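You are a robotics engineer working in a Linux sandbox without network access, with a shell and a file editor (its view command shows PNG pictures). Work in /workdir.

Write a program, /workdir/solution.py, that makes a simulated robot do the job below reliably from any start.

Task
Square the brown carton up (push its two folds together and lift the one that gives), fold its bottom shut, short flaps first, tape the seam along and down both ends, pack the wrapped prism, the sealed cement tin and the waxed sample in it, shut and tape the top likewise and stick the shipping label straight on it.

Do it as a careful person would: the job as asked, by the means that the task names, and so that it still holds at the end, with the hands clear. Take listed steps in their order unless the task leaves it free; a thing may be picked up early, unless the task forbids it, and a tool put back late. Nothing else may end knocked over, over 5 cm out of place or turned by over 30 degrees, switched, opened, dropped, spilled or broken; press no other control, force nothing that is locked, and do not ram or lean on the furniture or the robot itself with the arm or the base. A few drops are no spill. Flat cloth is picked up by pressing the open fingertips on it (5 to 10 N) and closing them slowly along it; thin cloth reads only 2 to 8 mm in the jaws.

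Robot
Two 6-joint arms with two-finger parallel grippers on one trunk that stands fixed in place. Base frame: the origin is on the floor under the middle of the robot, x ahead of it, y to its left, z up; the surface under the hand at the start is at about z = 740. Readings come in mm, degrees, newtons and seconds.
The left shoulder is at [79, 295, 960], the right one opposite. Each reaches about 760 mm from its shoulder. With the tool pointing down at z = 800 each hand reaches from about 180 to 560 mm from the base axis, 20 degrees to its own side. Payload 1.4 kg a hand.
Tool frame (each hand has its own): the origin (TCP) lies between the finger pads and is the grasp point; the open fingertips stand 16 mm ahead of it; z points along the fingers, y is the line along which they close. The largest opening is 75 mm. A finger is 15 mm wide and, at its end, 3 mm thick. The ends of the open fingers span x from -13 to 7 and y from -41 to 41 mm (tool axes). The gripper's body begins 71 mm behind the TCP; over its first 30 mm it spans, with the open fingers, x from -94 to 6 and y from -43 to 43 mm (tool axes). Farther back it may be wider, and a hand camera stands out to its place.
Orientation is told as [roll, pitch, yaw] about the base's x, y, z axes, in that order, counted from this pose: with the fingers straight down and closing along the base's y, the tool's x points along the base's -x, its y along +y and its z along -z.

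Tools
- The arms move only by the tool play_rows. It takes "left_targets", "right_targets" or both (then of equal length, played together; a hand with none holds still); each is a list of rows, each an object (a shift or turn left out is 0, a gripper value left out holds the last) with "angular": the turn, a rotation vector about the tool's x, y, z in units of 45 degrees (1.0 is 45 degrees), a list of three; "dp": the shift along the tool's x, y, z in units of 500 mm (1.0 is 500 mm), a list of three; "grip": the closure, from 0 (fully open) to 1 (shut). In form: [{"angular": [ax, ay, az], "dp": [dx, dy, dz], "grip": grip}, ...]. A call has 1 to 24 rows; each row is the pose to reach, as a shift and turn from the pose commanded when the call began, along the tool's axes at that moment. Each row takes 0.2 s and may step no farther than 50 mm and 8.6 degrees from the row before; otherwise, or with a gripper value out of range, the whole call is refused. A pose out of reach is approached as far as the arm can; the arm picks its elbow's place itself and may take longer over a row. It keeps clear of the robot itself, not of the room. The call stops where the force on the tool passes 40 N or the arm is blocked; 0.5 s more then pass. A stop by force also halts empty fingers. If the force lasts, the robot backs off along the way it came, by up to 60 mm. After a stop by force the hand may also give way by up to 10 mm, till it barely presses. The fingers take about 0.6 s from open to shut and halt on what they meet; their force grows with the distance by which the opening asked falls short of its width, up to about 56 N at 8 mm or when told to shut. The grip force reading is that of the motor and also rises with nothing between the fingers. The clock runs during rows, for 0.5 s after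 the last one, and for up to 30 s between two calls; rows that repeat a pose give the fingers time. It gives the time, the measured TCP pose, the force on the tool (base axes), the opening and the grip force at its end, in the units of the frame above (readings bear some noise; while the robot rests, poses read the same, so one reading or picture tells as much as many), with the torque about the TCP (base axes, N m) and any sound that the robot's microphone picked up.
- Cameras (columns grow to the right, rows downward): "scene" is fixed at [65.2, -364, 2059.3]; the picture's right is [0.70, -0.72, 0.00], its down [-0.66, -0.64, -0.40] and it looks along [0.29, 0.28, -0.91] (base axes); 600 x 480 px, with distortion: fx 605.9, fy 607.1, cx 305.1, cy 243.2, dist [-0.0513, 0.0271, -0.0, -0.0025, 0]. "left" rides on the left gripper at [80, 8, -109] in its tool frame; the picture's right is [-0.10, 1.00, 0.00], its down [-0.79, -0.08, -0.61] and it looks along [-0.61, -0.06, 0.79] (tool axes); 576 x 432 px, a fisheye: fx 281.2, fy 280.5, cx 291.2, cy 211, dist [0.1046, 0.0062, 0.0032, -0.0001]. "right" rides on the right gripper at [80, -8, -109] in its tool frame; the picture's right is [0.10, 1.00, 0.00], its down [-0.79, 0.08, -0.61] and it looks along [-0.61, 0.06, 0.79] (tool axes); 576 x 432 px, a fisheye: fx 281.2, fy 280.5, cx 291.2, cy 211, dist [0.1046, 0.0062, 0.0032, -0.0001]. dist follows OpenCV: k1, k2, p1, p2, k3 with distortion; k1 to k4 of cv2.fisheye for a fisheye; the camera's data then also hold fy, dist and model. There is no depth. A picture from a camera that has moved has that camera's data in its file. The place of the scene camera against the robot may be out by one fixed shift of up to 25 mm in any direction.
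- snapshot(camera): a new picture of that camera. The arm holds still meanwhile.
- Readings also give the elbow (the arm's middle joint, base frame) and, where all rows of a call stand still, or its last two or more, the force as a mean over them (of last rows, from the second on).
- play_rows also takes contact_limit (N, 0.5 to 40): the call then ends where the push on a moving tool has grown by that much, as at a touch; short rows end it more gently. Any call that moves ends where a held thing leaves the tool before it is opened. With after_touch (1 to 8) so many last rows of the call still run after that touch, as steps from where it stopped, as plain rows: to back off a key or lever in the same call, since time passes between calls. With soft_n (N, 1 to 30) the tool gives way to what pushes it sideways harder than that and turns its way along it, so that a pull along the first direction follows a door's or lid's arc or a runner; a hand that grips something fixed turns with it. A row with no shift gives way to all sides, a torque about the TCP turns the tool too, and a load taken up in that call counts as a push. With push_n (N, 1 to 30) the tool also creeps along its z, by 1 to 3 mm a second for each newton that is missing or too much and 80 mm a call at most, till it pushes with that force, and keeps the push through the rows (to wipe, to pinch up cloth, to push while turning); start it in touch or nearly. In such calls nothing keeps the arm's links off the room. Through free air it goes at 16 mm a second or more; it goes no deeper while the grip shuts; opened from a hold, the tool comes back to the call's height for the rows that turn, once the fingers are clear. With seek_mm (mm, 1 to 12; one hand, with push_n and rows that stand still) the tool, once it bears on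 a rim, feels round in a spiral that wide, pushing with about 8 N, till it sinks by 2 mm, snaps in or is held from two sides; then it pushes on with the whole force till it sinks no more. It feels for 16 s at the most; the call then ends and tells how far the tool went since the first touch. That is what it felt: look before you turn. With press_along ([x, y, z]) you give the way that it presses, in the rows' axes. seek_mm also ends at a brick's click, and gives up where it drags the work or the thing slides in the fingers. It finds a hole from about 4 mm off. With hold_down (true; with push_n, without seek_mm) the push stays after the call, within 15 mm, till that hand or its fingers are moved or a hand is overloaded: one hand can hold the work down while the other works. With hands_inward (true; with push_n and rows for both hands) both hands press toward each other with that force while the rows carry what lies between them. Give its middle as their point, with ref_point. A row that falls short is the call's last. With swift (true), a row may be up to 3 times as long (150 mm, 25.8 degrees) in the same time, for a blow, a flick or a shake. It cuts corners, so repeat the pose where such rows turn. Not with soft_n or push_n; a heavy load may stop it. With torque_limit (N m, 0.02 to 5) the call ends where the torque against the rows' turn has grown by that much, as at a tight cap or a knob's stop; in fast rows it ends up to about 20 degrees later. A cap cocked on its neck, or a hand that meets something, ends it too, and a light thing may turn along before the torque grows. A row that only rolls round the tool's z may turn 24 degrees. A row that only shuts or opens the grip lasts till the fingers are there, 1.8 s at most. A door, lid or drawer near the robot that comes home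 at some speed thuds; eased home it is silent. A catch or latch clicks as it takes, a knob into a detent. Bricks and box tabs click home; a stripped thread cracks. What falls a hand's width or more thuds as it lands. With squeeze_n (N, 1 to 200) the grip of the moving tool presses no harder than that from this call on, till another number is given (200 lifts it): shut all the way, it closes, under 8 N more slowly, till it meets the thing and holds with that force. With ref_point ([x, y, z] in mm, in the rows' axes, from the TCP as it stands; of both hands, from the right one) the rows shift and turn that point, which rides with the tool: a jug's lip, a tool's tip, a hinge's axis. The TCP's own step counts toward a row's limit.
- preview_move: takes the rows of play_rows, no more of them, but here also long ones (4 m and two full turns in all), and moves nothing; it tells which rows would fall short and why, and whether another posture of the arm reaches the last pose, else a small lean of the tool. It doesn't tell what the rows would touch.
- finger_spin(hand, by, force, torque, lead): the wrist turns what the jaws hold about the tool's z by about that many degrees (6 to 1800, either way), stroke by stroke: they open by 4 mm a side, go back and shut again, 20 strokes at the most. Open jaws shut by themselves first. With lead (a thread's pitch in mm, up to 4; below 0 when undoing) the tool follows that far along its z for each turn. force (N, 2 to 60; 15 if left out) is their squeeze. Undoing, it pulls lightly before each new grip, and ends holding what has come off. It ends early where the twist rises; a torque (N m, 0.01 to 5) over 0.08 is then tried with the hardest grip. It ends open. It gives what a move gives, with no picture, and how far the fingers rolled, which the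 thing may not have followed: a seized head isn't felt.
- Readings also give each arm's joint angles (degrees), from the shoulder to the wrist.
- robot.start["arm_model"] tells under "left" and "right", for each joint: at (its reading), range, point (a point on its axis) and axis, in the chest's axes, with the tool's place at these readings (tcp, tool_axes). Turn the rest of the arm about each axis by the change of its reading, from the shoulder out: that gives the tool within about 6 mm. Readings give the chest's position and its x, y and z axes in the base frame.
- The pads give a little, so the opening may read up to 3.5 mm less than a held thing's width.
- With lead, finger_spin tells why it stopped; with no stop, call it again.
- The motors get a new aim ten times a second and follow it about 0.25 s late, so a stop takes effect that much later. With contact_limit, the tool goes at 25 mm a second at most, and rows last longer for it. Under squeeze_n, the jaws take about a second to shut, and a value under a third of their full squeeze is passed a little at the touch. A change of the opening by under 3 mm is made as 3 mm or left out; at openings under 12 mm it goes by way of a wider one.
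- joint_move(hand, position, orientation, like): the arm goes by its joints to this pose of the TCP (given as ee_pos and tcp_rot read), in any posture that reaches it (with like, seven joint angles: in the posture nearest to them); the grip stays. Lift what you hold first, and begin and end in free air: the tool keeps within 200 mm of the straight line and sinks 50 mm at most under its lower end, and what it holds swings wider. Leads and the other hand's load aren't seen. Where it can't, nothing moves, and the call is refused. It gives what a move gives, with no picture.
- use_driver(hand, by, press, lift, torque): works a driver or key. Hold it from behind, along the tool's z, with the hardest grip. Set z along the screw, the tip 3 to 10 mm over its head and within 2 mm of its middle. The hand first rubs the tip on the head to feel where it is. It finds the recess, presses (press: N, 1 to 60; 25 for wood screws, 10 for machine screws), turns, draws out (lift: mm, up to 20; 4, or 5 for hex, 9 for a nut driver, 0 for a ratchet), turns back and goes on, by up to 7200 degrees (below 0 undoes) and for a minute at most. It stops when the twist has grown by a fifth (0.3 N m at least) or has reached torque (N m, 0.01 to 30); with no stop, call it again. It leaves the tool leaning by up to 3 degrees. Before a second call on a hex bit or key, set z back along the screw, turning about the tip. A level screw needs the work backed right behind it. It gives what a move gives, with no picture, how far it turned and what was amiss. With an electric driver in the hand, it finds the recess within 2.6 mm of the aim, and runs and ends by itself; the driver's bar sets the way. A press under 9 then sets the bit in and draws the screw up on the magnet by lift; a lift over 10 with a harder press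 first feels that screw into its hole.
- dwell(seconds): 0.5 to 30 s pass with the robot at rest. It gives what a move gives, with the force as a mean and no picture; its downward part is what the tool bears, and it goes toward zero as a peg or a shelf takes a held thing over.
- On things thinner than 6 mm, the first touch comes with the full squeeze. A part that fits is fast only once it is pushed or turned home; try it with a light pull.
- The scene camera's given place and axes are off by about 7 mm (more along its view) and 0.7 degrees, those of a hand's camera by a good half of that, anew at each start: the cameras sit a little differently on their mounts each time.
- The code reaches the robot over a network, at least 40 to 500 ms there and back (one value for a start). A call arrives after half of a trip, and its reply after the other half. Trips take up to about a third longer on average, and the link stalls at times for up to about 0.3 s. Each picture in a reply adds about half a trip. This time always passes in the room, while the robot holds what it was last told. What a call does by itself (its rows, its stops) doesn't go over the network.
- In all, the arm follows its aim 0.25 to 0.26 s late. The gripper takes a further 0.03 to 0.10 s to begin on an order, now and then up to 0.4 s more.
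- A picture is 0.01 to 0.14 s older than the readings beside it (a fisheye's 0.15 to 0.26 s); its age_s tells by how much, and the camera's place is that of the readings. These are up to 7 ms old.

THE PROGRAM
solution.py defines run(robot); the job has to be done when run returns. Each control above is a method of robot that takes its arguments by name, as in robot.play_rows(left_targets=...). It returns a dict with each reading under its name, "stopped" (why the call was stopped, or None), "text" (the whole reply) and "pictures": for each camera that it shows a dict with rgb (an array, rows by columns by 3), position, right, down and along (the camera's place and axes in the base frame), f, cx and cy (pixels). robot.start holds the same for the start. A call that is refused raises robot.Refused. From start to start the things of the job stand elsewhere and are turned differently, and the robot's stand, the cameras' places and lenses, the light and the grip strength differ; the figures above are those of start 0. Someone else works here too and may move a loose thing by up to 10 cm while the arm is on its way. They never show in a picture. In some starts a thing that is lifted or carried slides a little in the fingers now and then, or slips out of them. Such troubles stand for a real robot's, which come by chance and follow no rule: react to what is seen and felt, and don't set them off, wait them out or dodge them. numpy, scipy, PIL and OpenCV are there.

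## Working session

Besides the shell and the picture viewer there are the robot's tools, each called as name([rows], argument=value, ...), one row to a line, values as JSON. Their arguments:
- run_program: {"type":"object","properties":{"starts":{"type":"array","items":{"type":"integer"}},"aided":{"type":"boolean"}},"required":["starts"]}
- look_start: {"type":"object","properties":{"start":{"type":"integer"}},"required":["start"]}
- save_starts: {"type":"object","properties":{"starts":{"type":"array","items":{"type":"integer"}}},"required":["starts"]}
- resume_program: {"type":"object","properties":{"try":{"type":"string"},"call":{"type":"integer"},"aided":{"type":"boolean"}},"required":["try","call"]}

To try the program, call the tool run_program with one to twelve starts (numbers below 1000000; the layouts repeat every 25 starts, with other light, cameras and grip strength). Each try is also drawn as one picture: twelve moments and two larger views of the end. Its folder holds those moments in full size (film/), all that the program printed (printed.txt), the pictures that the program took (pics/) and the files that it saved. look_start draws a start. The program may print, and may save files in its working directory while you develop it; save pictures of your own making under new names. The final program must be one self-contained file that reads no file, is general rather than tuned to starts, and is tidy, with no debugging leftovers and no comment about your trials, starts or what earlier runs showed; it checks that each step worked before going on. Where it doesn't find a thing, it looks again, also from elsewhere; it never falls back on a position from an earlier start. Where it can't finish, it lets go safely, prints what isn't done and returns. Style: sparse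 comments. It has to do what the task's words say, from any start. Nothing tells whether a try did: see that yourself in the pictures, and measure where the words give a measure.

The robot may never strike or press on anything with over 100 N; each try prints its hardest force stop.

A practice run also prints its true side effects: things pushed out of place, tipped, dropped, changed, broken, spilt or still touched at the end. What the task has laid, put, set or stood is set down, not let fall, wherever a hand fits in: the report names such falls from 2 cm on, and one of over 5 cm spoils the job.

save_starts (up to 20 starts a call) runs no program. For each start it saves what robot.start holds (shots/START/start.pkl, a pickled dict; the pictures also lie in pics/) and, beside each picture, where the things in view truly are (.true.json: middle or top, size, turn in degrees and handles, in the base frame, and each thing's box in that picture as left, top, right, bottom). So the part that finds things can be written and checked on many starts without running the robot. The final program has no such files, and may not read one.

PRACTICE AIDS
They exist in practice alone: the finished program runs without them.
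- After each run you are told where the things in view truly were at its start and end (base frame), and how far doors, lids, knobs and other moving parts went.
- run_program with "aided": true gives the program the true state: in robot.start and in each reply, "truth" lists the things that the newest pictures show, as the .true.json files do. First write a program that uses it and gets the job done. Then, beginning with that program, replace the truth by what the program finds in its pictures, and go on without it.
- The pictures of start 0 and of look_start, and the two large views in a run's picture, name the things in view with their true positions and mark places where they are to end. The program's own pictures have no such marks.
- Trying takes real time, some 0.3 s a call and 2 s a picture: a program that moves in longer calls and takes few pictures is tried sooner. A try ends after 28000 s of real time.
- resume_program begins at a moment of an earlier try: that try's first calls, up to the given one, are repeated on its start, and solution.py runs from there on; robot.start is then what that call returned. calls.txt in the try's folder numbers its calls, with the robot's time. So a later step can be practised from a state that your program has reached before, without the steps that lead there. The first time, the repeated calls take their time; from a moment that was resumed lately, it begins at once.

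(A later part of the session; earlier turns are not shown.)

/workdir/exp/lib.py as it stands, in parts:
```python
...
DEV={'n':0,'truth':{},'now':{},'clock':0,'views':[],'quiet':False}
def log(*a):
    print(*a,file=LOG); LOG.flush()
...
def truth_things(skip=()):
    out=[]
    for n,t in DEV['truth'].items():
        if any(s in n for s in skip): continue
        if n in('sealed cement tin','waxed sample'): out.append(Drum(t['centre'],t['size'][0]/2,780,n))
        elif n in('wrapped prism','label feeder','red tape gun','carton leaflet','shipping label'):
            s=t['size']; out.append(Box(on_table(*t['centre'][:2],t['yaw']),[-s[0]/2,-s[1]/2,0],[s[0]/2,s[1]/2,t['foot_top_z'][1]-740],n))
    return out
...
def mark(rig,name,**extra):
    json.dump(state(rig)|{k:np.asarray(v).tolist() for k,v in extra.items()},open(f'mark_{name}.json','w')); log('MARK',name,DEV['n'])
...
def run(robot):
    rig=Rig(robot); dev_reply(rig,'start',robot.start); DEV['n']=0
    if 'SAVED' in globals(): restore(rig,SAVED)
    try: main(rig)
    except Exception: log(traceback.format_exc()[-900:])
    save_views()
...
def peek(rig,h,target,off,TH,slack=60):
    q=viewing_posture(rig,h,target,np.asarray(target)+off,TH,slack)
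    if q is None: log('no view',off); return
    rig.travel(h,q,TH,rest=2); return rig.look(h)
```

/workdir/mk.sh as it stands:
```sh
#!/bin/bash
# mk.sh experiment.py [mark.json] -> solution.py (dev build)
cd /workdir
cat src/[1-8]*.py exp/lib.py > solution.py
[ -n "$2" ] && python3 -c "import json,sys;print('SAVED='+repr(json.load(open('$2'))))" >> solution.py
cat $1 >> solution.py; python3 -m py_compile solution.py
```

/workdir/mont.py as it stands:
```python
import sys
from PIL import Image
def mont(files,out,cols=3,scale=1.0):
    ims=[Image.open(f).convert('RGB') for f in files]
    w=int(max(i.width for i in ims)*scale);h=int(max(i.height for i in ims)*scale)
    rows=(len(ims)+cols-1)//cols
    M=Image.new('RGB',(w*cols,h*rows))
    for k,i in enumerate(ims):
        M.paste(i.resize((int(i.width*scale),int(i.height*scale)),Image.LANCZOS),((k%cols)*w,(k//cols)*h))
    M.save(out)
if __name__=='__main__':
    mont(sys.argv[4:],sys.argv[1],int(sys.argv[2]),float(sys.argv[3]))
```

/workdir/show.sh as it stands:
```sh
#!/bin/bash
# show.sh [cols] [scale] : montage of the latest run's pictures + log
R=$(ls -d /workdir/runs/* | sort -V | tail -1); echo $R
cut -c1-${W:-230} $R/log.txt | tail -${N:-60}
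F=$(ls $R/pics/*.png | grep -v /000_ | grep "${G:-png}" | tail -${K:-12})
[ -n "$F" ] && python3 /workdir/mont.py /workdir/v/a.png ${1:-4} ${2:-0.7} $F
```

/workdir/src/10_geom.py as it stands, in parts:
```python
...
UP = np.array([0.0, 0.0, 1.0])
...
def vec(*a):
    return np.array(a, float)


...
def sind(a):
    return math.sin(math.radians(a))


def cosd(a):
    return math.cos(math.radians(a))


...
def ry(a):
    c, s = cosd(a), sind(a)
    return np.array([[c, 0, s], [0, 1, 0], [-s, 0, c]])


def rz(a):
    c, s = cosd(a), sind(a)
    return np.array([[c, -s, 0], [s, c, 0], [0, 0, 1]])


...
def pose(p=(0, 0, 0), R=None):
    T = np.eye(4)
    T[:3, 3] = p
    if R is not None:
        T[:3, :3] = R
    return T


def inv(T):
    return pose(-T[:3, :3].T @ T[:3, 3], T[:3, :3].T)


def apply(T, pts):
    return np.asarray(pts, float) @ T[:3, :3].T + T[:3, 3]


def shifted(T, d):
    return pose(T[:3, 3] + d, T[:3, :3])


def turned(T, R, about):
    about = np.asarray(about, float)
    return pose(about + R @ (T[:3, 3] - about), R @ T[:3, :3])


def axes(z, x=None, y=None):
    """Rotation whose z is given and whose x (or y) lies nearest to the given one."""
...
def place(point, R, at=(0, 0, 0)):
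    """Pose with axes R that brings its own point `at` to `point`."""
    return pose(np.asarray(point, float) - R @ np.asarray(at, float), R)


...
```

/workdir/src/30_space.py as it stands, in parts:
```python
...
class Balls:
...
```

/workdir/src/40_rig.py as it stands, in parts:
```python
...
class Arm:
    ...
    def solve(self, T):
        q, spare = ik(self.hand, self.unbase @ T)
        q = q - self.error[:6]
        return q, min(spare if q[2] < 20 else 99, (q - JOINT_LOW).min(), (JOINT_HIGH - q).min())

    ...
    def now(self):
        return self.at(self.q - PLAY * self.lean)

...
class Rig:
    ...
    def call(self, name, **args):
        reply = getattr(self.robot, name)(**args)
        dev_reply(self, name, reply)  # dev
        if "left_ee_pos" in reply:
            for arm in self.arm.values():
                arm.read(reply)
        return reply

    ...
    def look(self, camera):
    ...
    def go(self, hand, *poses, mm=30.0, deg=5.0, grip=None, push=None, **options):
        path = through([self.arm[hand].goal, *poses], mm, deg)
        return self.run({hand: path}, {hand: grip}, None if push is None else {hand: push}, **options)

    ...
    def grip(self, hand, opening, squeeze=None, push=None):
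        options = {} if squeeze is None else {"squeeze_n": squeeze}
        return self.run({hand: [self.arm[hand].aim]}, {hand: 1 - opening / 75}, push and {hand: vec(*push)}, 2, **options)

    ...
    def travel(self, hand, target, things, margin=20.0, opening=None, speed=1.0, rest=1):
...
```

```bash
cd /workdir && cat src/50_sight.py; cat exp/lib.py
```

```text
# Points on the outer and inner edges of the open fingers as the left camera sees them; the right one is its mirror.
FINGER_OUTLINE = [
    (-1, [(7, -41.2, 10.2), (7, -43.7, -4.7), (7, -47.1, -16.7), (7, -51.2, -26.6), (7, -55.0, -35.6), (7, -58.8, -44.9)]),
    (1, [(1.5, -37.5, 11.8), (-5.3, -37.5, 7.2), (-11, -37.5, 1), (-16, -37.5, -5.4), (-20.7, -37.5, -12.5), (-25.6, -37.5, -19.6)]),
    (1, [(7, 40.7, 7.6), (7, 43.4, -7.4), (7, 47.2, -18.8), (7, 50.9, -27.6), (7, 54.2, -35.6), (7, 57.0, -42.4)]),
    (-1, [(-6.9, 37.5, 23.3), (-14.2, 37.5, 17.3), (-20.7, 37.5, 10), (-26, 37.5, 1.9), (-30.7, 37.5, -6.6), (-35.2, 37.5, -15.3)])]
LENGTH, WIDTH, HEIGHT, FLAP, CARD = 220.0, 150.0, 101.0, 76.0, 3.5
ARM_DOUBT = vec(1.2, 1.2, 1.2, 3, 3, 3, 4, 4, 4, 0.6, 0.6, 0.6, 3, 3, 5, 0.4, 0.4, 0.4)
SCENE_DOUBT = vec(14, 14, 20, 0.7, 0.7, 0.7)


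def warmth(view):
    """Log of red over blue: card lies near 0.85, the table near -0.3, grey things near 0."""
    if not hasattr(view, "warm"):
        rgb = view.rgb.astype(np.float32) + 8
        view.warm = cv2.GaussianBlur(np.log(rgb[..., 0] / rgb[..., 2]), (0, 0), 0.7)
    return view.warm


def across(view, points, along, outward):
    """Pixels of edge points, and the picture's unit normals there, pointing outward."""
    px = view.project(points)
    t = view.project(points + along) - px
    n = np.column_stack([-t[:, 1], t[:, 0]]) / (np.linalg.norm(t, axis=1)[:, None] + 1e-9)
    return px, n * np.where(((view.project(points + outward) - px) * n).sum(1) < 0, -1, 1)[:, None]


def card_edges(view, px, normals, reach):
    """Searches along the normals for where card gives way to something colder."""
    steps = np.arange(-reach - 3, reach + 3.01, 0.5)
    lines = px[:, None] + normals[:, None] * steps[None, :, None]
    warm, light, seen = view.sample(lines, warmth(view)), view.sample(lines).max(-1), view.inside(lines, 2)
    a, b = np.s_[:, :-12], np.s_[:, 12:]
    fits = seen[a] & seen[b] & (warm[a] > 0.4) & (warm[b] < 0.1) & (warm[a] - warm[b] > 0.5) & (light[b] > 70)
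    slope = (warm[:, 5:-7] - warm[:, 7:-5]) * fits
    return slope.max(1) > 0.06, px + normals * steps[slope.argmax(1) + 6][:, None]


def flat_outline(eye):
    """Points and outward normals of the flat carton's outline as seen from `eye`, in its own frame."""
    left, right, end, wall = -LENGTH / 2, LENGTH / 2 + WIDTH, HEIGHT / 2 + FLAP, HEIGHT / 2
    edges = [((left, -wall + 6), (left, wall - 6), (-1, 0), 7, 0), ((right, -wall + 6), (right, wall - 6), (1, 0), 13, 5)]
    for s in (-1, 1):
        edges += [((left + 10, s * end), (30, s * end), (0, s), 3.5, 0), ((50, s * end), (100, s * end), (0, s), 13, 0),
                  ((120, s * end), (right - 10, s * end), (0, s), 13, 8),
                  ((left + 3, s * (wall + 8)), (left + 3, s * (end - 8)), (-1, 0), 6, 0),
                  ((right - 3, s * (wall + 8)), (right - 3, s * (end - 8)), (1, 0), 13, 6)]
    points, normals = [], []
    for a, b, n, top, foot in edges:
        a, b, n = vec(*a, 0), vec(*b, 0), vec(*n, 0)
        for t in np.linspace(0, 1, int(norm(b - a) / 9)):
            p = a + (b - a) * t
            points.append(p + UP * (foot if (eye - p) @ n > 0 else top))
            normals.append(n)
    return np.array(points), np.array(normals)


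def finger_edges(view, hand, mount, reach):
    """Model points, found pixels and normals on the outlines of the open fingers."""
    light = np.log(cv2.GaussianBlur(view.rgb.max(2).astype(np.float32), (0, 0), 0.8) + 40)
    steps = np.arange(-reach - 1, reach + 1.01, 0.25)
    found = []
    for side, points in FINGER_OUTLINE:
        points = np.array(points) * vec(1, -SIDE[hand], 1)
        px = view.project(points, mount)
        t = np.gradient(px, axis=0)
        n = np.column_stack([-t[:, 1], t[:, 0]]) / np.linalg.norm(t, axis=1)[:, None]
        n *= np.sign(n[:, :1]) * side * -SIDE[hand]
        line = view.sample(px[:, None] + n[:, None] * steps[None, :, None], light)
        rise = line[:, 8:] - line[:, :-8]
        good = rise.max(1) > 0.12
        found.append((points[good], (px + n * steps[rise.argmax(1) + 4][:, None])[good], n[good]))
    return [np.vstack(part) for part in zip(*found)]


def on_table(x, y, yaw):
    return pose((x, y, TABLE), rz(yaw))


def adjust(rig, views, flat, flat_doubt=(30, 30, 5)):
    """Fits the errors of both arms and of the scene camera, and the flat carton's place, to pictures of it."""
    doubt = np.r_[ARM_DOUBT, ARM_DOUBT, SCENE_DOUBT, flat_doubt]

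    def settle(x):
        x = x * doubt
        rig.arm["left"].set_error(x[:18])
        rig.arm["right"].set_error(x[18:36])
        rig.scene_error = pose(x[36:39], rotvec(x[39:42]))
        for view in views:
            rig.aim_view(view)
        return flat @ pose((x[42], x[43], 0), rz(x[44]))

    def misfit(x):
        place = settle(x)
        parts = [((v.project(apply(place, p)) - px) * n).sum(1) for v, p, px, n in outlines]
        parts += [((v.project(p, v.mount @ rig.arm[v.camera].mount) - px) * n).sum(1) for v, p, px, n in fingers]
        return np.concatenate(parts)

    x = np.zeros(len(doubt))
    for reach in (60, 40, 25, 14, 8, 4, 3):
        place, outlines, fingers = settle(x), [], []
        for view in views:
            points, outward = flat_outline(apply(inv(place), view.T[:3, 3]))
            outward = outward @ place[:3, :3].T
            px, normals = across(view, apply(place, points), np.cross(outward, UP), outward)
            good, px = card_edges(view, px, normals, reach if view.fisheye else min(reach, 8))
            outlines.append((view, points[good], px[good], normals[good]))
            if view.fisheye:
                mount = view.mount @ rig.arm[view.camera].mount
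                fingers.append((view, *finger_edges(view, view.camera, mount, min(reach, 14))))
        x = robust_fit(misfit, x, max(0.8, reach / 4), 1 / max(3, reach / 2))
    left_over = float(np.median(np.abs(misfit(x))))
    return settle(x), left_over


def robust_fit(misfit, x, scale, weight, rounds=2):
    """Gauss-Newton steps on Cauchy-weighted misfits, with a unit prior on x."""
    for _ in range(rounds):
        r = misfit(x)
        J = np.column_stack([(misfit(x + d * 1e-3) - r) / 1e-3 for d in np.eye(len(x))])
        step = np.zeros(len(x))
        for _ in range(6):
            w = weight ** 2 / (1 + ((r + J @ step) / scale) ** 2)
            step = -np.linalg.solve(J.T @ (J * w[:, None]) + np.eye(len(x)), J.T @ (w * r) + x)
        x = x + step
    return x


def survey_postures(rig, hand, target, things, count=6):
    """Unlike postures from which the hand's camera sees the target."""
    arm, found = rig.arm[hand], []
    things = things + TRUNK + [rig.other(hand).bulk()]
    for tried in range(30000):
        q = rig.rng.uniform((-35, -20, 70, -45, 50, -100), (65, 60, 140, 80, 130, 100))
        T = fk(hand, q)
        sight = target - apply(T, CAMERA_AT[hand])
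        if (T[:3, :3].T @ unit(sight) @ unit((-0.45, 0, 0.9)) > cosd(16) and 200 < norm(sight) < 330 + tried / 80
                and sight[2] < -170 and room(arm.balls(q), things) > 35 and rig.unfolded(hand, q)):
            found.append(q)
        if len(found) == 40:
            break
    chosen = [arm.aim]
    while len(chosen) <= min(count, len(found)):
        chosen.append(max(found, key=lambda q: min(norm((q - c) * vec(2, 1.5, 1, 1, 1, 0.5)) for c in chosen)))
    for k in range(1, len(chosen)):
        chosen[k:] = sorted(chosen[k:], key=lambda q: reach_of(q - chosen[k - 1]))
    return chosen[1:]


def viewing_posture(rig, hand, target, eye, things, slack=60.0):
    """A free posture with the hand's camera near `eye` and the target in the clear part of its picture."""
    arm, options = rig.arm[hand], []
    things = list(things) + TRUNK + [TABLE_TOP, rig.other(hand).bulk()]
    sight = axes((-0.35, 0.04 * SIDE[hand], 0.93), x=(1, 0, 0)).T
    for k in range(400):
        off = rig.rng.normal(0, slack * k / 400, 3)
        R = axes(np.asarray(target) - eye - off, x=(-1, 0, -1)) @ rz(rig.rng.uniform(-130, 130)) @ sight
        q, spare = arm.solve(place(eye + off, R, CAMERA_AT[hand]))
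        if spare > 4:
            options.append((norm(off) + 0.04 * reach_of(q - arm.aim) + max(0, 65 - q[2]), k, q))
    for _, _, q in sorted(options):
        if rig.unfolded(hand, q) and room(arm.balls(q), things) > 20:
            return q
    return None


import pickle, json, time, traceback
LOG=open('log.txt','w')
np.set_printoptions(precision=1,suppress=True,linewidth=220)
DEV={'n':0,'truth':{},'now':{},'clock':0,'views':[],'quiet':False}
def log(*a):
    print(*a,file=LOG); LOG.flush()
def dev_reply(rig,name,reply):
    DEV['n']+=1; DEV['clock']=reply.get('clock',DEV['clock']); DEV['last']=reply
    if name in('snapshot','start'):
        DEV['now']={t['name']:t for t in reply.get('truth',[]) or []}; DEV['truth'].update(DEV['now'])
def angles():
    N=DEV['now']
    return ' '.join(f"{''.join(w[0] for w in k[13:].replace('back','Kack').split()).replace('bf','b').replace('tf','t')}={t['now']:.0f}" for k,t in sorted(N.items(),key=lambda kt:kt[0].split()[-2:][::-1]) if 'now' in t)+' '+' '.join(str(v) for k,v in N.get('brown carton',{}).items() if k in('centre','yaw','tilt'))
def dev_view(rig,view):
    view.n=DEV['n']; view.truth=DEV['now']; DEV['views'].append(view)
    if not DEV['quiet']: log(DEV['n'],'snap',view.camera,angles())
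def dev_reach(arm,path):
    sp=[(arm.solve(p)[1],k) for k,p in enumerate(path) if np.ndim(p)==2]
    if sp and min(sp)[0]<0: log('!! spare',arm.hand,round(min(sp)[0],1),arm.solve(path[min(sp)[1]])[0])
def dev_moved(rig,hands,r):
    extra=[l for l in r['text'].split('\n') if l and not l.startswith(('stops so','left_','right_','clock','chest','left joints','right joints'))]
    if DEV['quiet'] and not extra: return
    def one(h):
        a=rig.arm[h]
        return f"{h[0]} {a.now[:3,3].round()} e{a.now[:3,3]-a.goal[:3,3]}/{gap(a.now,a.goal)[1]:.1f} F{a.force.round()} o{a.opening:.1f} g{r[h+'_finger_force']:.0f}"
    log(DEV['n'],f"t{r['clock']:.0f}",' | '.join(' '.join(one(h).replace('. ',' ').replace('.]',']').split()) for h in hands),extra or '')
def truth_flat():
    tr=DEV['truth']; a,b=np.array(tr['brown carton']['centre']),np.array(tr['brown carton back wall']['pivot'])
    return pose([a[0],a[1],740],rz(atan2d(b[1]-a[1],b[0]-a[0])))
def truth_things(skip=()):
    out=[]
    for n,t in DEV['truth'].items():
        if any(s in n for s in skip): continue
        if n in('sealed cement tin','waxed sample'): out.append(Drum(t['centre'],t['size'][0]/2,780,n))
        elif n in('wrapped prism','label feeder','red tape gun','carton leaflet','shipping label'):
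            s=t['size']; out.append(Box(on_table(*t['centre'][:2],t['yaw']),[-s[0]/2,-s[1]/2,0],[s[0]/2,s[1]/2,t['foot_top_z'][1]-740],n))
    return out
def check(rig,h,T,op,things):
    a=rig.arm[h]; q,sp=a.solve(T); B=a.balls(q,op)
    return round(sp),{t.name[:9]:round(room(B,[t])) for t in things if room(B,[t])<25}
def save_views():
    for v in DEV['views']: v.__dict__.pop('warm',None)
    pickle.dump([v.__dict__ for v in DEV['views']],open('views.pkl','wb'))
def state(rig):
    return {h:dict(error=a.error.round(3).tolist(),command=a.command.round(3).tolist(),aim=a.aim.round(3).tolist(),lean=a.lean.round(2).tolist(),sure=a.sure) for h,a in rig.arm.items()}|{'scene':rig.scene_error.round(5).tolist(),'truth':DEV['truth'],'n':DEV['n']}
def mark(rig,name,**extra):
    json.dump(state(rig)|{k:np.asarray(v).tolist() for k,v in extra.items()},open(f'mark_{name}.json','w')); log('MARK',name,DEV['n'])
def restore(rig,S):
    for h,a in rig.arm.items():
        a.set_error(np.array(S[h]['error'])); a.command,a.aim,a.lean=[np.array(S[h][k]) for k in('command','aim','lean')]; a.sure=S[h]['sure']
    rig.scene_error=np.array(S['scene']); DEV['truth']={**S['truth'],**DEV['truth']}; DEV['n']=S['n']
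def run(robot):
    rig=Rig(robot); dev_reply(rig,'start',robot.start); DEV['n']=0
    if 'SAVED' in globals(): restore(rig,SAVED)
    try: main(rig)
    except Exception: log(traceback.format_exc()[-900:])
    save_views()
PARK={h:pose([300,-430*SIDE[h],1000],DOWN_AXES) for h in HANDS}
def aided_calibrate(rig):
    TH=truth_things()
    for h in HANDS: rig.resync(h)
    rig.go_both(PARK['left'],PARK['right'],mm=40)
    V=[rig.look('scene')]; C=truth_flat(); TH=truth_things()+[Box(pose(),(0,-900,0),(900,900,790))]
    DEV['quiet']=True
    for h in HANDS:
        for q in survey_postures(rig,h,apply(C,[75,0,10]),TH):
            rig.travel(h,q,TH,rest=2); V.append(rig.look(h))
        rig.travel(h,PARK[h],TH)
    DEV['quiet']=False
    C,res=adjust(rig,V,C,(.3,.3,.05)); log('res',res,[a.error for a in rig.arm.values()])
    return C
def lowest(h,T,op): 
    B=moved(T,hand_balls(h,op)); return (B[:,2]-B[:,3]).min()
def torques(rig,h):
    a=rig.arm[h]; t=-jacobian(h,a.q).T@np.r_[a.force,a.moment]; log('    ',h,'lead',a.command-a.q,'tau',t)
def peek(rig,h,target,off,TH,slack=60):
    q=viewing_posture(rig,h,target,np.asarray(target)+off,TH,slack)
    if q is None: log('no view',off); return
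    rig.travel(h,q,TH,rest=2); return rig.look(h)
```

```bash
cd /workdir && cat exp/e5.py exp/e7.py exp/e8.py exp/k1.py dev.py crop.py; ls runs; cat shots/3/*.true.json | head -c 5000; ls shots/3
```

```text
def main(rig):
    C=np.array(SAVED['C']); DEV['quiet']=True
    TH=truth_things()+[Box(C,(-110,-127,0),(260,127,13),'flat')]
    def tip(h,s,z,tilt,fwd):
        R=C[:3,:3]@ry(SIDE[h]*tilt)@rx(fwd)@axes(-UP,x=(0,-1,0))
        T=place(apply(C,(s,0,0)),R,TIP); return shifted(T,UP*(740+z-lowest(h,T,0)))
    L=lambda s,z:tip('left',s,z,35,0); R=lambda s,z,t=35:tip('right',s,z,t,20)
    rig.travel('left',L(-121,25),TH,opening=0); rig.travel('right',R(272,25,25),TH,opening=0)
    rig.go('left',L(-121,-3),mm=6)
    u=C[:3,0]
    rig.run({'left':[L(-121,0)]},push={'left':-UP*25+u*8},rest=2)
    for z,t in ((2,0),(5,25),(7,25),(9,25)):
        rig.go('right',R(268,z+15,t),R(268,z,t),R(251,z,t),mm=4); f0=0
        log('try',z,t,'low',lowest('right',rig.arm['right'].now,0)-740)
        for f in (5,12,18,24):
            F=np.linspace(f0,f,3); zz=z+20 if f0 else z; f0=f
            rig.run({'right':[R(251,zz,t)]*3,'left':[L(-121,0)]*3},push={'right':[-u*x for x in F],'left':[-UP*25+u*(8+.5*x) for x in F]},rest=0)
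            if zz==z: rig.go('right',R(251,z+20,t),mm=4,push=-u*f)
            rig.look('right'); log(DEV['n'],f,rig.arm['right'].force,angles()[-50:])
            if DEV['now']['brown carton back wall']['now']<175: 
                rig.look('left'); rig.look('scene'); mark(rig,'open',C=C); return
        rig.run({'right':[R(251,z+20,t)]*3,'left':[L(-121,0)]*3},push={'right':[-u*x for x in (16,10,4)],'left':-UP*25+u*8})
        rig.go('right',R(251,z,t),mm=5,push=-u*4); rig.go('right',R(268,z,t))
def main(rig):
    C=np.array(SAVED['C'])
    def tip(h,s,z,tilt,fwd):
        R=C[:3,:3]@ry(SIDE[h]*tilt)@rx(fwd)@axes(-UP,x=(0,-1,0))
        T=place(apply(C,(s,0,0)),R,TIP); return shifted(T,UP*(740+z-lowest(h,T,0)))
    R=lambda s,z,t=35:tip('right',s,z,t,20); u=C[:3,0]
    def arc(a): return R(101+150*cosd(a),150*sind(a)+3,25-a*.25)
    def force(a,f): return -unit(u*(220+150*cosd(a))+UP*150*sind(a))*f
    last=12
    for a in (30,60,90):
        A=np.arange(last+2,a+.1,2)
        rig.run({'right':[arc(t) for t in A]},push={'right':[force(t,np.interp(t,[12,30,60],[13,7,5])) for t in A]},rest=2); last=a
        rig.look('right'); rig.look('scene')
    mark(rig,'sq',C=C)
    rig.go('right',shifted(arc(90),u*25+UP*25),mm=5); rig.look('scene'); rig.go('right',shifted(arc(90),u*60+UP*60)); rig.call('dwell',seconds=5); rig.look('scene')
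def main(rig):
    C=aided_calibrate(rig); mark(rig,'cal',C=C)
    DEV['quiet']=True; TH=truth_things(); t=DEV['truth']['red tape gun']; log(t); G=on_table(*t['centre'][:2],t['yaw'])
    for tgt,off in (((20,0,30),(0,0,210)),((120,-30,30),(0,0,160)),((120,-30,30),(0,130,80)),((120,-30,30),(-40,-130,80)),((120,-30,30),(40,90,110)),((-20,0,30),(0,150,70)),((0,0,30),(-20,-150,80)),((-40,0,30),(-90,60,110))):
        peek(rig,'right',apply(G,tgt),G[:3,:3]@off,TH,30)
exec(open('/workdir/dev.py').read())
ROLLER=vec(234,-32,0)
def gunpose(S,x,z,psi):
    R=np.column_stack([(-cosd(psi),0,-sind(psi)),(-sind(psi),0,cosd(psi)),(0,1,0)])
    return S@place((x,0,z),R,ROLLER)
def grasp(x,tilt,rev): return pose((x,0,0),ry(-tilt)@axes(-UP,x=(1 if rev else -1,0,0)))
KEY=[(-122,-45,95),(-110,12,90),(0,12,70),(110,12,35),(122,-50,20)]
for name,Gs in (('nat',[(20,t,0) for t in(0,30,55)]),('rev',[(52,t,1) for t in(-20,0,20,40)])):
  for g in Gs:
    out=[]
    for c in ((470,-80),(400,-200),(540,-280),(560,-50)):
        ok=[]
        for az in range(0,360,10):
            good=True
            for z in(917,847):
                for k in KEY:
                    T=gunpose(pose((*c,z),rz(az)),*k)@grasp(*g); q,sp=ik('right',T)
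                    if sp<4 or room(np.vstack([moved(T,hand_balls('right',24)),arm_balls('right',q)[:-3]]),TRUNK+[TABLE_TOP])<5: good=False
            if good: ok.append(az)
        out.append(f"{ok[0]}..{ok[-1]}({len(ok)})" if ok else '-')
    print(name,g,out)
import pickle,json,glob,os,sys,time
def log(*a): print(*a)
def dev_reply(*a): pass
dev_view=dev_reach=dev_moved=dev_reply
for _f in sorted(glob.glob('/workdir/src/[1-8]*.py')): exec(compile(open(_f).read(),_f,'exec'))
from PIL import Image
np.set_printoptions(precision=1,suppress=True,linewidth=200)
def load_view(png):
    d=json.load(open(png[:-4]+'.json')); d['rgb']=np.array(Image.open(png).convert('RGB')); return View(d)
def start_truth(s):
    T={}
    for c in ['scene','left','right']:
        for t in json.load(open(f'/workdir/shots/{s}/pics/000_{c}.true.json'))['things']: T[t['name']]=t
    return T
def tile(ims,cols,out):
    h=max(i.shape[0] for i in ims); w=max(i.shape[1] for i in ims)
    M=np.zeros((h*((len(ims)+cols-1)//cols),w*cols,3),np.uint8)
    for k,i in enumerate(ims): M[(k//cols)*h:(k//cols)*h+i.shape[0],(k%cols)*w:(k%cols)*w+i.shape[1]]=i
    Image.fromarray(M).save(out)
class FakeRobot:
    Refused=RuntimeError
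    def __init__(s,n): s.start=pickle.load(open(f'/workdir/shots/{n}/start.pkl','rb'))
def load_views(run):
    out=[]
    for d in pickle.load(open(f'/workdir/runs/{run}/views.pkl','rb')):
        v=View.__new__(View); v.__dict__.update(d); out.append(v)
    return out
def gaze(v,target,width,size=420,up=(0,0,1),marks=()):
    """undistorted look at target, `width` mm wide"""
    o=v.T[:3,3]; a=unit(np.asarray(target,float)-o); r=unit(np.cross(a,up)); d=np.cross(a,r)
    s=(np.arange(size)/size-.5)*width; P=np.asarray(target,float)+s[None,:,None]*r+s[:,None,None]*d
    im=cv2.remap(v.rgb,v.project(P).astype(np.float32),None,cv2.INTER_CUBIC)
    for m in marks:
        w=m-o; w=w*((np.asarray(target)-o)@a)/(w@a); cv2.circle(im,(int((w@r/width+.5)*size),int((w@d/width+.5)*size)),1,(0,255,0),-1)
    return im
def bright(im,g=0.7): return (255*(im/255.)**g).astype(np.uint8)
def last_run(): return sorted(os.listdir('/workdir/runs'),key=lambda r:int(r.split('_')[0]))[-1]
import sys
from PIL import Image
# crop.py out size cols file:x0,y0,w ...
out=sys.argv[1]; S=int(sys.argv[2]); cols=int(sys.argv[3]); ims=[]
for a in sys.argv[4:]:
    f,b=a.rsplit(':',1); x,y,w=map(int,b.split(','))
    ims.append(Image.open(f).convert('RGB').crop((x,y,x+w,y+w)).resize((S,S),Image.BICUBIC))
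M=Image.new('RGB',(S*cols,S*((len(ims)+cols-1)//cols)))
for k,i in enumerate(ims): M.paste(i,((k%cols)*S,(k//cols)*S))
M.save(out)
003_start0
004_start0
005_start0
006_start20
007_start19
007_start20
007_start3
008_start19
008_start3
009_start20
010_start20
011_start20
012_start20
013_start20
014_start20
015_start20
016_start20
017_start20
018_start20
019_start3
pics
start.pklcat: 'shots/3/*.true.json': No such file or directory
```

View /workdir/start0/pics/000_scene.png

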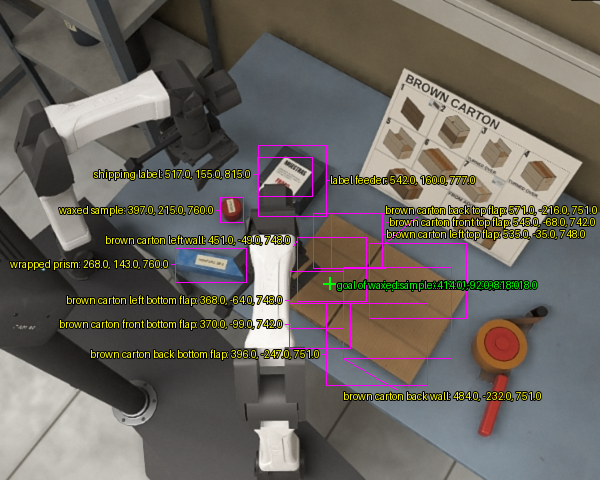

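View /workdir/v/a.png

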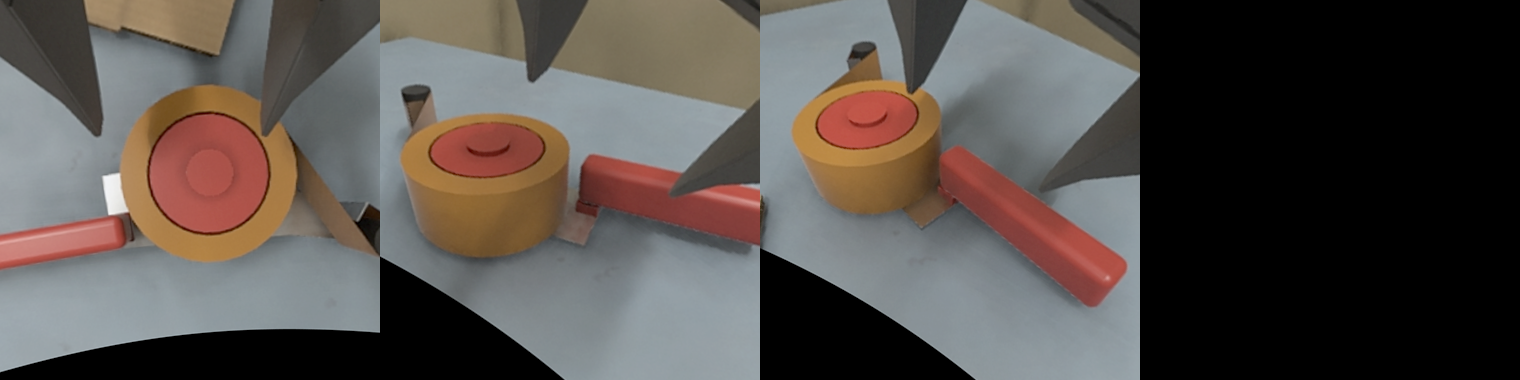

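```bash
cd /workdir && python3 -c "
import json
for t in json.load(open('shots/3/pics/000_scene.true.json'))['things']:
    t.pop('box',None)
    if 'flap' in t['name'] and 'front top' not in t['name']: continue
    print(json.dumps(t))
"; ls runs/019_start3 runs/019_start3/pics | head -80; cat runs/019_start3/log.txt | cut -c1-300
```

```text
{"name": "brown carton", "centre": [462.0, -30.0, 742.0], "size": [220.0, 101.0, 4.0], "yaw": -95.0, "tilt": 0, "foot_top_z": [740.0, 743.0]}
{"name": "wrapped prism", "centre": [276.0, 168.0, 760.0], "size": [160.0, 40.0, 40.0], "yaw": 108.0, "tilt": 0, "foot_top_z": [740.0, 780.0]}
{"name": "brown carton inside", "top": [418.0, -26.0, 818.0], "size": [208.0, 138.0], "yaw": -95.0}
{"name": "sealed cement tin", "centre": [375.0, 173.0, 760.0], "size": [54.0, 54.0, 40.0], "yaw": 152.0, "tilt": 0, "foot_top_z": [740.0, 780.0]}
{"name": "waxed sample", "centre": [329.0, 332.0, 760.0], "size": [50.0, 50.0, 40.0], "yaw": 135.0, "tilt": 0, "foot_top_z": [740.0, 780.0]}
{"name": "shipping label", "centre": [459.0, 256.0, 815.0], "size": [76.0, 114.0, 0.0], "yaw": -72.0, "tilt": 0, "foot_top_z": [814.0, 816.0]}
{"name": "label feeder", "centre": [484.0, 264.0, 777.0], "size": [120.0, 118.0, 75.0], "yaw": -72.0, "tilt": 0, "foot_top_z": [740.0, 815.0]}
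{"name": "brown carton left wall", "centre": [465.0, 5.0, 748.0], "moves": "turns", "axis": [-1.0, 0.1, 0.0], "pivot": [458.0, -70.0, 749.0], "now": 2.0, "shut_open": [90.0, 0.0]}
{"name": "brown carton back wall", "centre": [448.0, -180.0, 751.0], "moves": "turns", "axis": [-1.0, 0.1, 0.0], "pivot": [437.0, -289.0, 749.0], "now": 178.0, "shut_open": [90.0, 0.0]}
{"name": "brown carton front top flap", "centre": [550.0, -39.0, 742.0], "handles": [[580.0, -42.0, 742.0]], "moves": "turns", "axis": [-0.1, -1.0, 0.0], "pivot": [512.0, -35.0, 742.0], "now": 0.0, "shut_open": [90.0, 0.0]}
runs/019_start3:
calls.txt
film
film.png
log.txt
mark_cal.json
pics
printed.txt
solution.py
views.pkl

runs/019_start3/pics:
000_left.json
000_left.png
000_right.json
000_right.png
000_scene.json
000_scene.png
004_scene.json
004_scene.png
006_left.json
006_left.png
009_left.json
009_left.png
012_left.json
012_left.png
014_left.json
014_left.png
018_left.json
018_left.png
022_left.json
022_left.png
026_right.json
026_right.png
029_right.json
029_right.png
031_right.json
031_right.png
034_right.json
034_right.png
036_right.json
036_right.png
040_right.json
040_right.png
045_right.json
045_right.png
049_right.json
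049_right.png
051_right.json
051_right.png
3 t5 l [ 300 430 1001] e[-0.3 0.4 0.6]/0.5 F[-2 -2 -1] o75.0 g0 | r [ 300 -431 1001] e[-0.3 -0.7 0.8]/0.5 F[-1 0 -1] o75.0 g0 
4 snap scene Kb=0 Kt=0 Kw=178 [462.0, -30.0, 742.0] -95.0 0
res 0.47917243400039194 [array([-0. ,  0.1, -0.3,  2.1,  0.4,  0.9, -1. ,  1. , -1.2,  0.3, -0. ,  0.1,  0.5, -0.5,  2.6, -0.3,  0. , -0.1]), array([-0.3,  0.3,  0.9, -3.1, -0.2,  2.9,  0.2,  1.8, -0. , -0.3, -0.1,  0.1, -1.3,  1.9, -7.5, -0.3, -0.2,  0.2])]
MARK cal 33
{'name': 'red tape gun', 'centre': [538.0, -411.0, 769.0], 'size': [307.0, 125.0, 58.0], 'yaw': 20.0, 'tilt': 0, 'foot_top_z': [740.0, 798.0], 'handles': [[457.0, -460.0, 769.0]]}
no view [  0.   0. 160.]
no view [-44.5 122.2  80. ]
no view [   6.9 -135.8   80. ]
no view [  6.8  98.3 110. ]
no view [  32.5 -147.8   80. ]
```

View /workdir/shots/3/pics/000_scene.png

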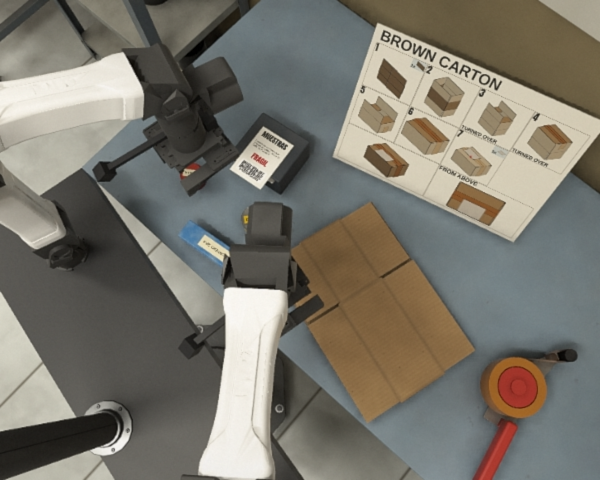

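```bash
cd /workdir && cat >> exp/lib.py <<'EOF'
ROLLER=vec(234,-32,0)
def gunpose(S,x,z,psi):
    R=np.column_stack([(-cosd(psi),0,-sind(psi)),(-sind(psi),0,cosd(psi)),(0,1,0)])
    return S@place((x,0,z),R,ROLLER)
def grasp(x,tilt,rev,z=0): return pose((x,0,z),ry(-tilt)@axes(-UP,x=(1 if rev else -1,0,0)))
def truth_gun():
    t=DEV['truth']['red tape gun']; return pose(t['handles'][0],rz(t['yaw']))
def tr(name): 
    t=DEV['now'].get(name); return name+' '+(' '.join(f"{k}={v}" for k,v in t.items() if k not in('name','box','size')) if t else 'unseen')
EOF
cat > exp/e9.py <<'EOF'
def main(rig):
    C=np.array(SAVED['C']); h='right'; a=rig.arm[h]
    TH=truth_things(); G=truth_gun()
    N=grasp(18,0,0,-4)
    log('nat',a.solve(G@N))
    rig.travel(h,shifted(G@N,UP*70),TH,opening=60); rig.go(h,G@N,mm=12); rig.grip(h,0)
    G2=turned(G,rz(38),apply(G,(110,15,0)))
    rig.go(h,shifted(G2@N,UP*2),mm=10,deg=4); rig.grip(h,60); rig.go(h,shifted(G2@N,UP*90)); rig.look(h); log(tr('red tape gun'))
    G=truth_gun(); g=grasp(55,0,1,-8); log('rev',a.solve(G@g)); TH=truth_things()
    rig.travel(h,shifted(G@g,UP*70),TH,opening=50); rig.go(h,G@g,mm=10); rig.look(h); rig.grip(h,0); rig.look(h); log(tr('red tape gun'))
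    mark(rig,'held',C=C,G=G)
    rig.go(h,shifted(G@g,UP*120),mm=12); rig.call('dwell',seconds=2); log(a.force,a.moment); rig.look(h); log(tr('red tape gun')); log((a.now@inv(g))[:3,3])
    rig.look('scene'); mark(rig,'up',C=C,G=G)
EOF
./mk.sh exp/e9.py exp/m3_cal.json
```

```text
(no output)
```

resume_program(try="019_start3", call=33, aided=true)

```text
start 3: the program ran to its end; ended at 104 s after 17 calls; force stops 0; side effects: ship gun is still touched; picture: runs/020_start3/film.png
truly, at the start (base frame, mm): brown carton middle [462.0, -30.0, 742.0], turned -95.0 degrees; wrapped prism middle [276.0, 168.0, 760.0], turned 108.0 degrees; brown carton inside top [418.0, -26.0, 818.0], turned -95.0 degrees; sealed cement tin middle [375.0, 173.0, 760.0], turned 152.0 degrees; waxed sample middle [329.0, 332.0, 760.0], turned 135.0 degrees; shipping label middle [459.0, 256.0, 815.0], turned -72.0 degrees; brown carton left bottom flap middle [381.0, 13.0, 748.0], turned to 0.0 degrees (shut 90.0, open 0.0); brown carton front bottom flap middle [373.0, -22.0, 742.0], turned to 0.0 degrees (shut 90.0, open 0.0); label feeder middle [484.0, 264.0, 777.0], turned -72.0 degrees; brown carton back bottom flap middle [359.0, -171.0, 751.0], turned to 0.0 degrees (shut 90.0, open 0.0); brown carton left wall middle [465.0, 5.0, 748.0], turned to 2.0 degrees (shut 90.0, open 0.0); brown carton back wall middle [448.0, -180.0, 751.0], turned to 178.0 degrees (shut 90.0, open 0.0); brown carton left top flap middle [550.0, -4.0, 748.0], turned to 0.0 degrees (shut 90.0, open 0.0); brown carton front top flap middle [550.0, -39.0, 742.0], turned to 0.0 degrees (shut 90.0, open 0.0); brown carton back top flap middle [536.0, -188.0, 751.0],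 turned to 0.0 degrees (shut 90.0, open 0.0)
truly, at the end (base frame, mm): brown carton middle [462.0, -30.0, 742.0], turned -95.0 degrees; wrapped prism middle [276.0, 168.0, 760.0], turned 108.0 degrees; brown carton inside top [418.0, -26.0, 818.0], turned -95.0 degrees; sealed cement tin middle [375.0, 173.0, 760.0], turned 152.0 degrees; waxed sample middle [329.0, 332.0, 760.0], turned 135.0 degrees; shipping label middle [459.0, 256.0, 815.0], turned -72.0 degrees; red tape gun middle [537.0, -422.0, 860.0], turned 56.0 degrees; brown carton right wall middle [444.0, -215.0, 744.0], turned to 2.0 degrees (shut 90.0, open 0.0); brown carton back top flap middle [536.0, -188.0, 751.0], turned to 0.0 degrees (shut 90.0, open 0.0); brown carton back wall middle [448.0, -180.0, 751.0], turned to 178.0 degrees (shut 90.0, open 0.0); brown carton right bottom flap middle [360.0, -206.0, 744.0], turned to -0.0 degrees (shut 90.0, open 0.0); label feeder middle [484.0, 264.0, 777.0], turned -72.0 degrees; brown carton back bottom flap middle [359.0, -171.0, 751.0], turned to 0.0 degrees (shut 90.0, open 0.0); brown carton front top flap middle [550.0, -39.0, 742.0], turned to 0.0 degrees (shut 90.0, open 0.0)
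truly, parts that move: brown carton left bottom flap turns from 90 (shut) to 0 (open) degrees: 0 at the start, 0 to 0 on the way, 0 at the end; brown carton front bottom flap turns from 90 (shut) to 0 (open) degrees: 0 at the start, 0 to 0 on the way, 0 at the end; brown carton back bottom flap turns from 90 (shut) to 0 (open) degrees: 0 at the start, 0 to 0 on the way, 0 at the end; brown carton left wall turns from 90 (shut) to 0 (open) degrees: 2 at the start, 2 to 2 on the way, 2 at the end; brown carton back wall turns from 90 (shut) to 0 (open) degrees: 178 at the start, 178 to 178 on the way, 178 at the end; brown carton left top flap turns from 90 (shut) to 0 (open) degrees: 0 at the start, 0 to 0 on the way, 0 at the end; brown carton front top flap turns from 90 (shut) to 0 (open) degrees: 0 at the start, 0 to 0 on the way, 0 at the end; brown carton back top flap turns from 90 (shut) to 0 (open) degrees: 0 at the start, 0 to 0 on the way, 0 at the end
```

```bash
cd /workdir && ./show.sh 3 0.8
```

```text
/workdir/runs/020_start3
nat (array([-16.5,  60.2,  64. ,  57.9,  89.9, -39.5]), np.float64(30.124725375393204))
34 t75 r [ 474 -453 833] e[ 0.2 1 -2.3]/0.3 F[-3 1 -0] o60.0 g0 
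35 t77 r [ 474 -454 765] e[-0.3 0 -0.2]/0.2 F[ 0 -0 0] o60.0 g0 
36 t79 r [ 474 -454 765] e[ 0 -0.2 -0.3]/0.2 F[-0 1 2] o21.8 g54 
37 t82 r [ 516 -493 765] e[-3.4 1.6 -2 ]/1.0 F[-3 0 1] o21.8 g54 
38 t84 r [ 516 -494 765] e[-3.4 0.3 -2.3]/1.1 F[-4 2 1] o59.8 g0 
39 t85 r [ 524 -496 853] e[ 4.9 -1.4 -1.8]/1.2 F[0 0 1] o59.8 g0 
40 snap right rb=-0 Kb=0 Kt=0 Kw=178 rw=2 [462.0, -30.0, 742.0] -95.0 0
red tape gun centre=[541.0, -421.0, 769.0] yaw=57.0 tilt=0 foot_top_z=[740.0, 798.0] handles=[[505.0, -509.0, 769.0]]
rev (array([-23.3,  65.4,  54.7,  62. ,  89.9,  96.7]), np.float64(21.327700759547852))
41 t89 r [ 492 -457 841] e[-0.3 -0.9 -2.4]/2.0 F[ 6 -2 -1] o49.8 g0 
42 t93 r [ 533 -463 829] e[-2 -0.1 -1.9]/1.1 F[ 2 -1 1] o49.8 g0 
43 t95 r [ 532 -464 761] e[-3.1 -0.7 0 ]/0.8 F[ 0 -0 1] o49.8 g0 
44 snap right Kb=0 rt=-0 Kt=0 ft=0 Kw=178 rw=2 [462.0, -30.0, 742.0] -95.0 0
45 t97 r [ 534 -464 761] e[-0.8 -1.1 0.3]/0.3 F[ 1 -1 5] o21.9 g54 
46 snap right Kb=0 rt=-0 Kt=0 ft=0 Kw=178 rw=2 [462.0, -30.0, 742.0] -95.0 0
red tape gun centre=[544.0, -420.0, 769.0] yaw=57.0 tilt=0 foot_top_z=[740.0, 798.0] handles=[[507.0, -508.0, 769.0]]
MARK held 46
47 t101 r [ 528 -465 854] e[ -6.9 -2.2 -26.6]/3.6 F[-2 0 -4] o21.9 g54 
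[-2.   1.  -4.7] [-0.3  0.  -0. ]
49 snap right rb=-0 Kb=0 Kt=0 ft=0 Kw=178 rw=2 [462.0, -30.0, 742.0] -95.0 0
red tape gun centre=[537.0, -423.0, 860.0] yaw=56.0 tilt=3 foot_top_z=[823.0, 897.0] handles=[[500.0, -510.0, 863.0]]
[ 498.3 -510.9  864.6]
50 snap scene rb=-0 Kb=0 Kt=0 ft=0 Kw=178 rw=2 [462.0, -30.0, 742.0] -95.0 0
MARK up 50
```

View /workdir/v/a.png

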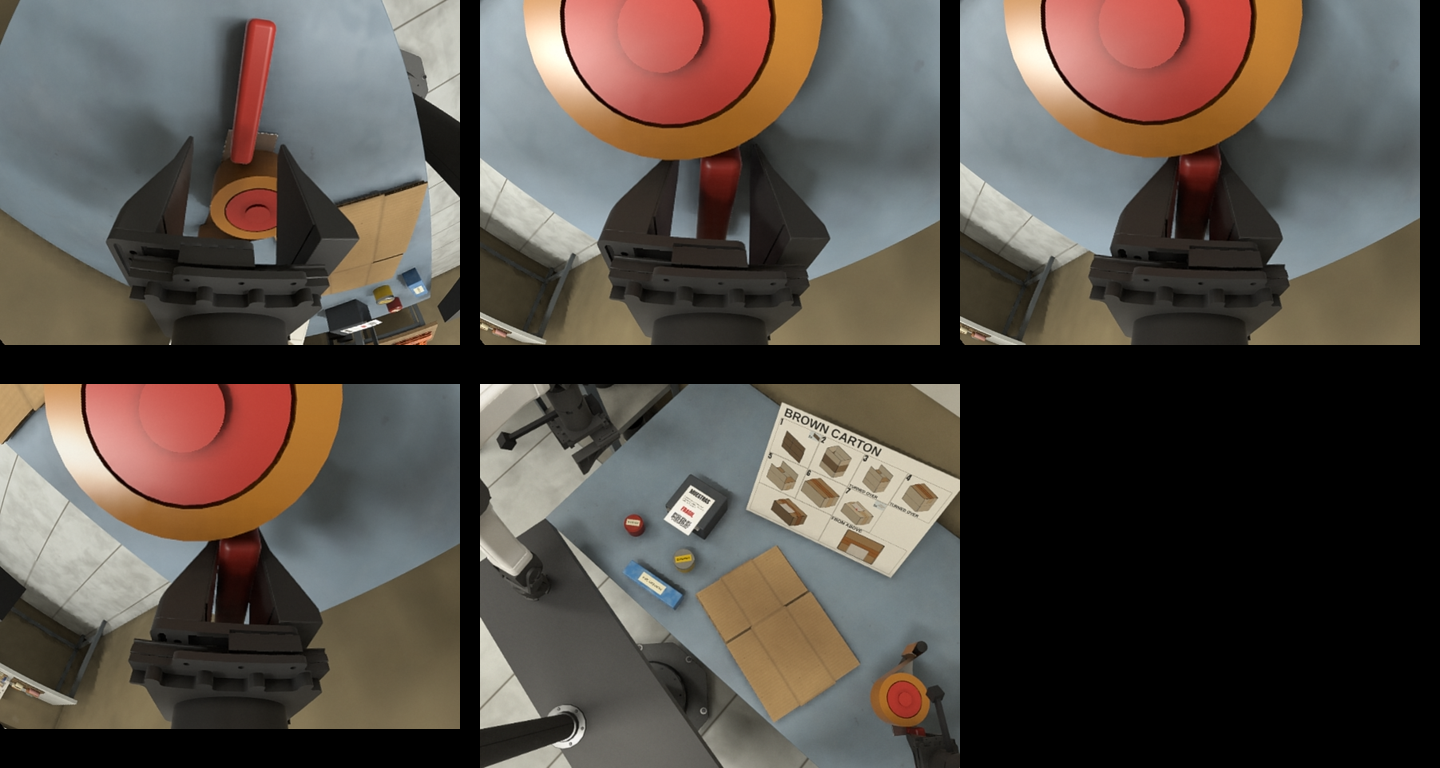

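```bash
cd /workdir && cp runs/020_start3/mark_up.json exp/m3_up.json && cat > exp/e10.py <<'EOF'
def main(rig):
    C=np.array(SAVED['C']); h='right'; a=rig.arm[h]
    g=grasp(55,0,1,-8); a.weight=(4.2,apply(inv(g),(115,15,0)))
    TH=truth_things(('gun',))
    rig.run({h:[a.aim]},rest=2)
    G=place((480,-60,900),rz(100),ROLLER); log(a.solve(G@g))
    rig.travel(h,G@g,TH,speed=.6,rest=3)
    P=apply(a.now@inv(g),ROLLER); 
    for off in ((0,0,170),(-110,70,130),(0,170,50)):
        peek(rig,'left',P-G[:3,0]*15,vec(*off),TH+[Balls(np.array([[*P,20]]))],20); log(tr('red tape gun'),(a.now@inv(g))[:3,3])
    S=pose((460,-60,753),rz(90))
    for z,psi in ((70,70),):
        T=gunpose(S,0,z,psi)@g; log(a.solve(T)); rig.go(h,T,mm=20,rest=3); P=apply(a.now@inv(g),ROLLER)
        for off in ((-170,70,60),(-60,160,60)):
            peek(rig,'left',P,vec(*off),TH+[Balls(np.array([[*P,20]]))],30); log(tr('red tape gun'),(a.now@inv(g))[:3,3])
    mark(rig,'upright',C=C)
EOF
./mk.sh exp/e10.py exp/m3_up.json
```

```text
(no output)
```

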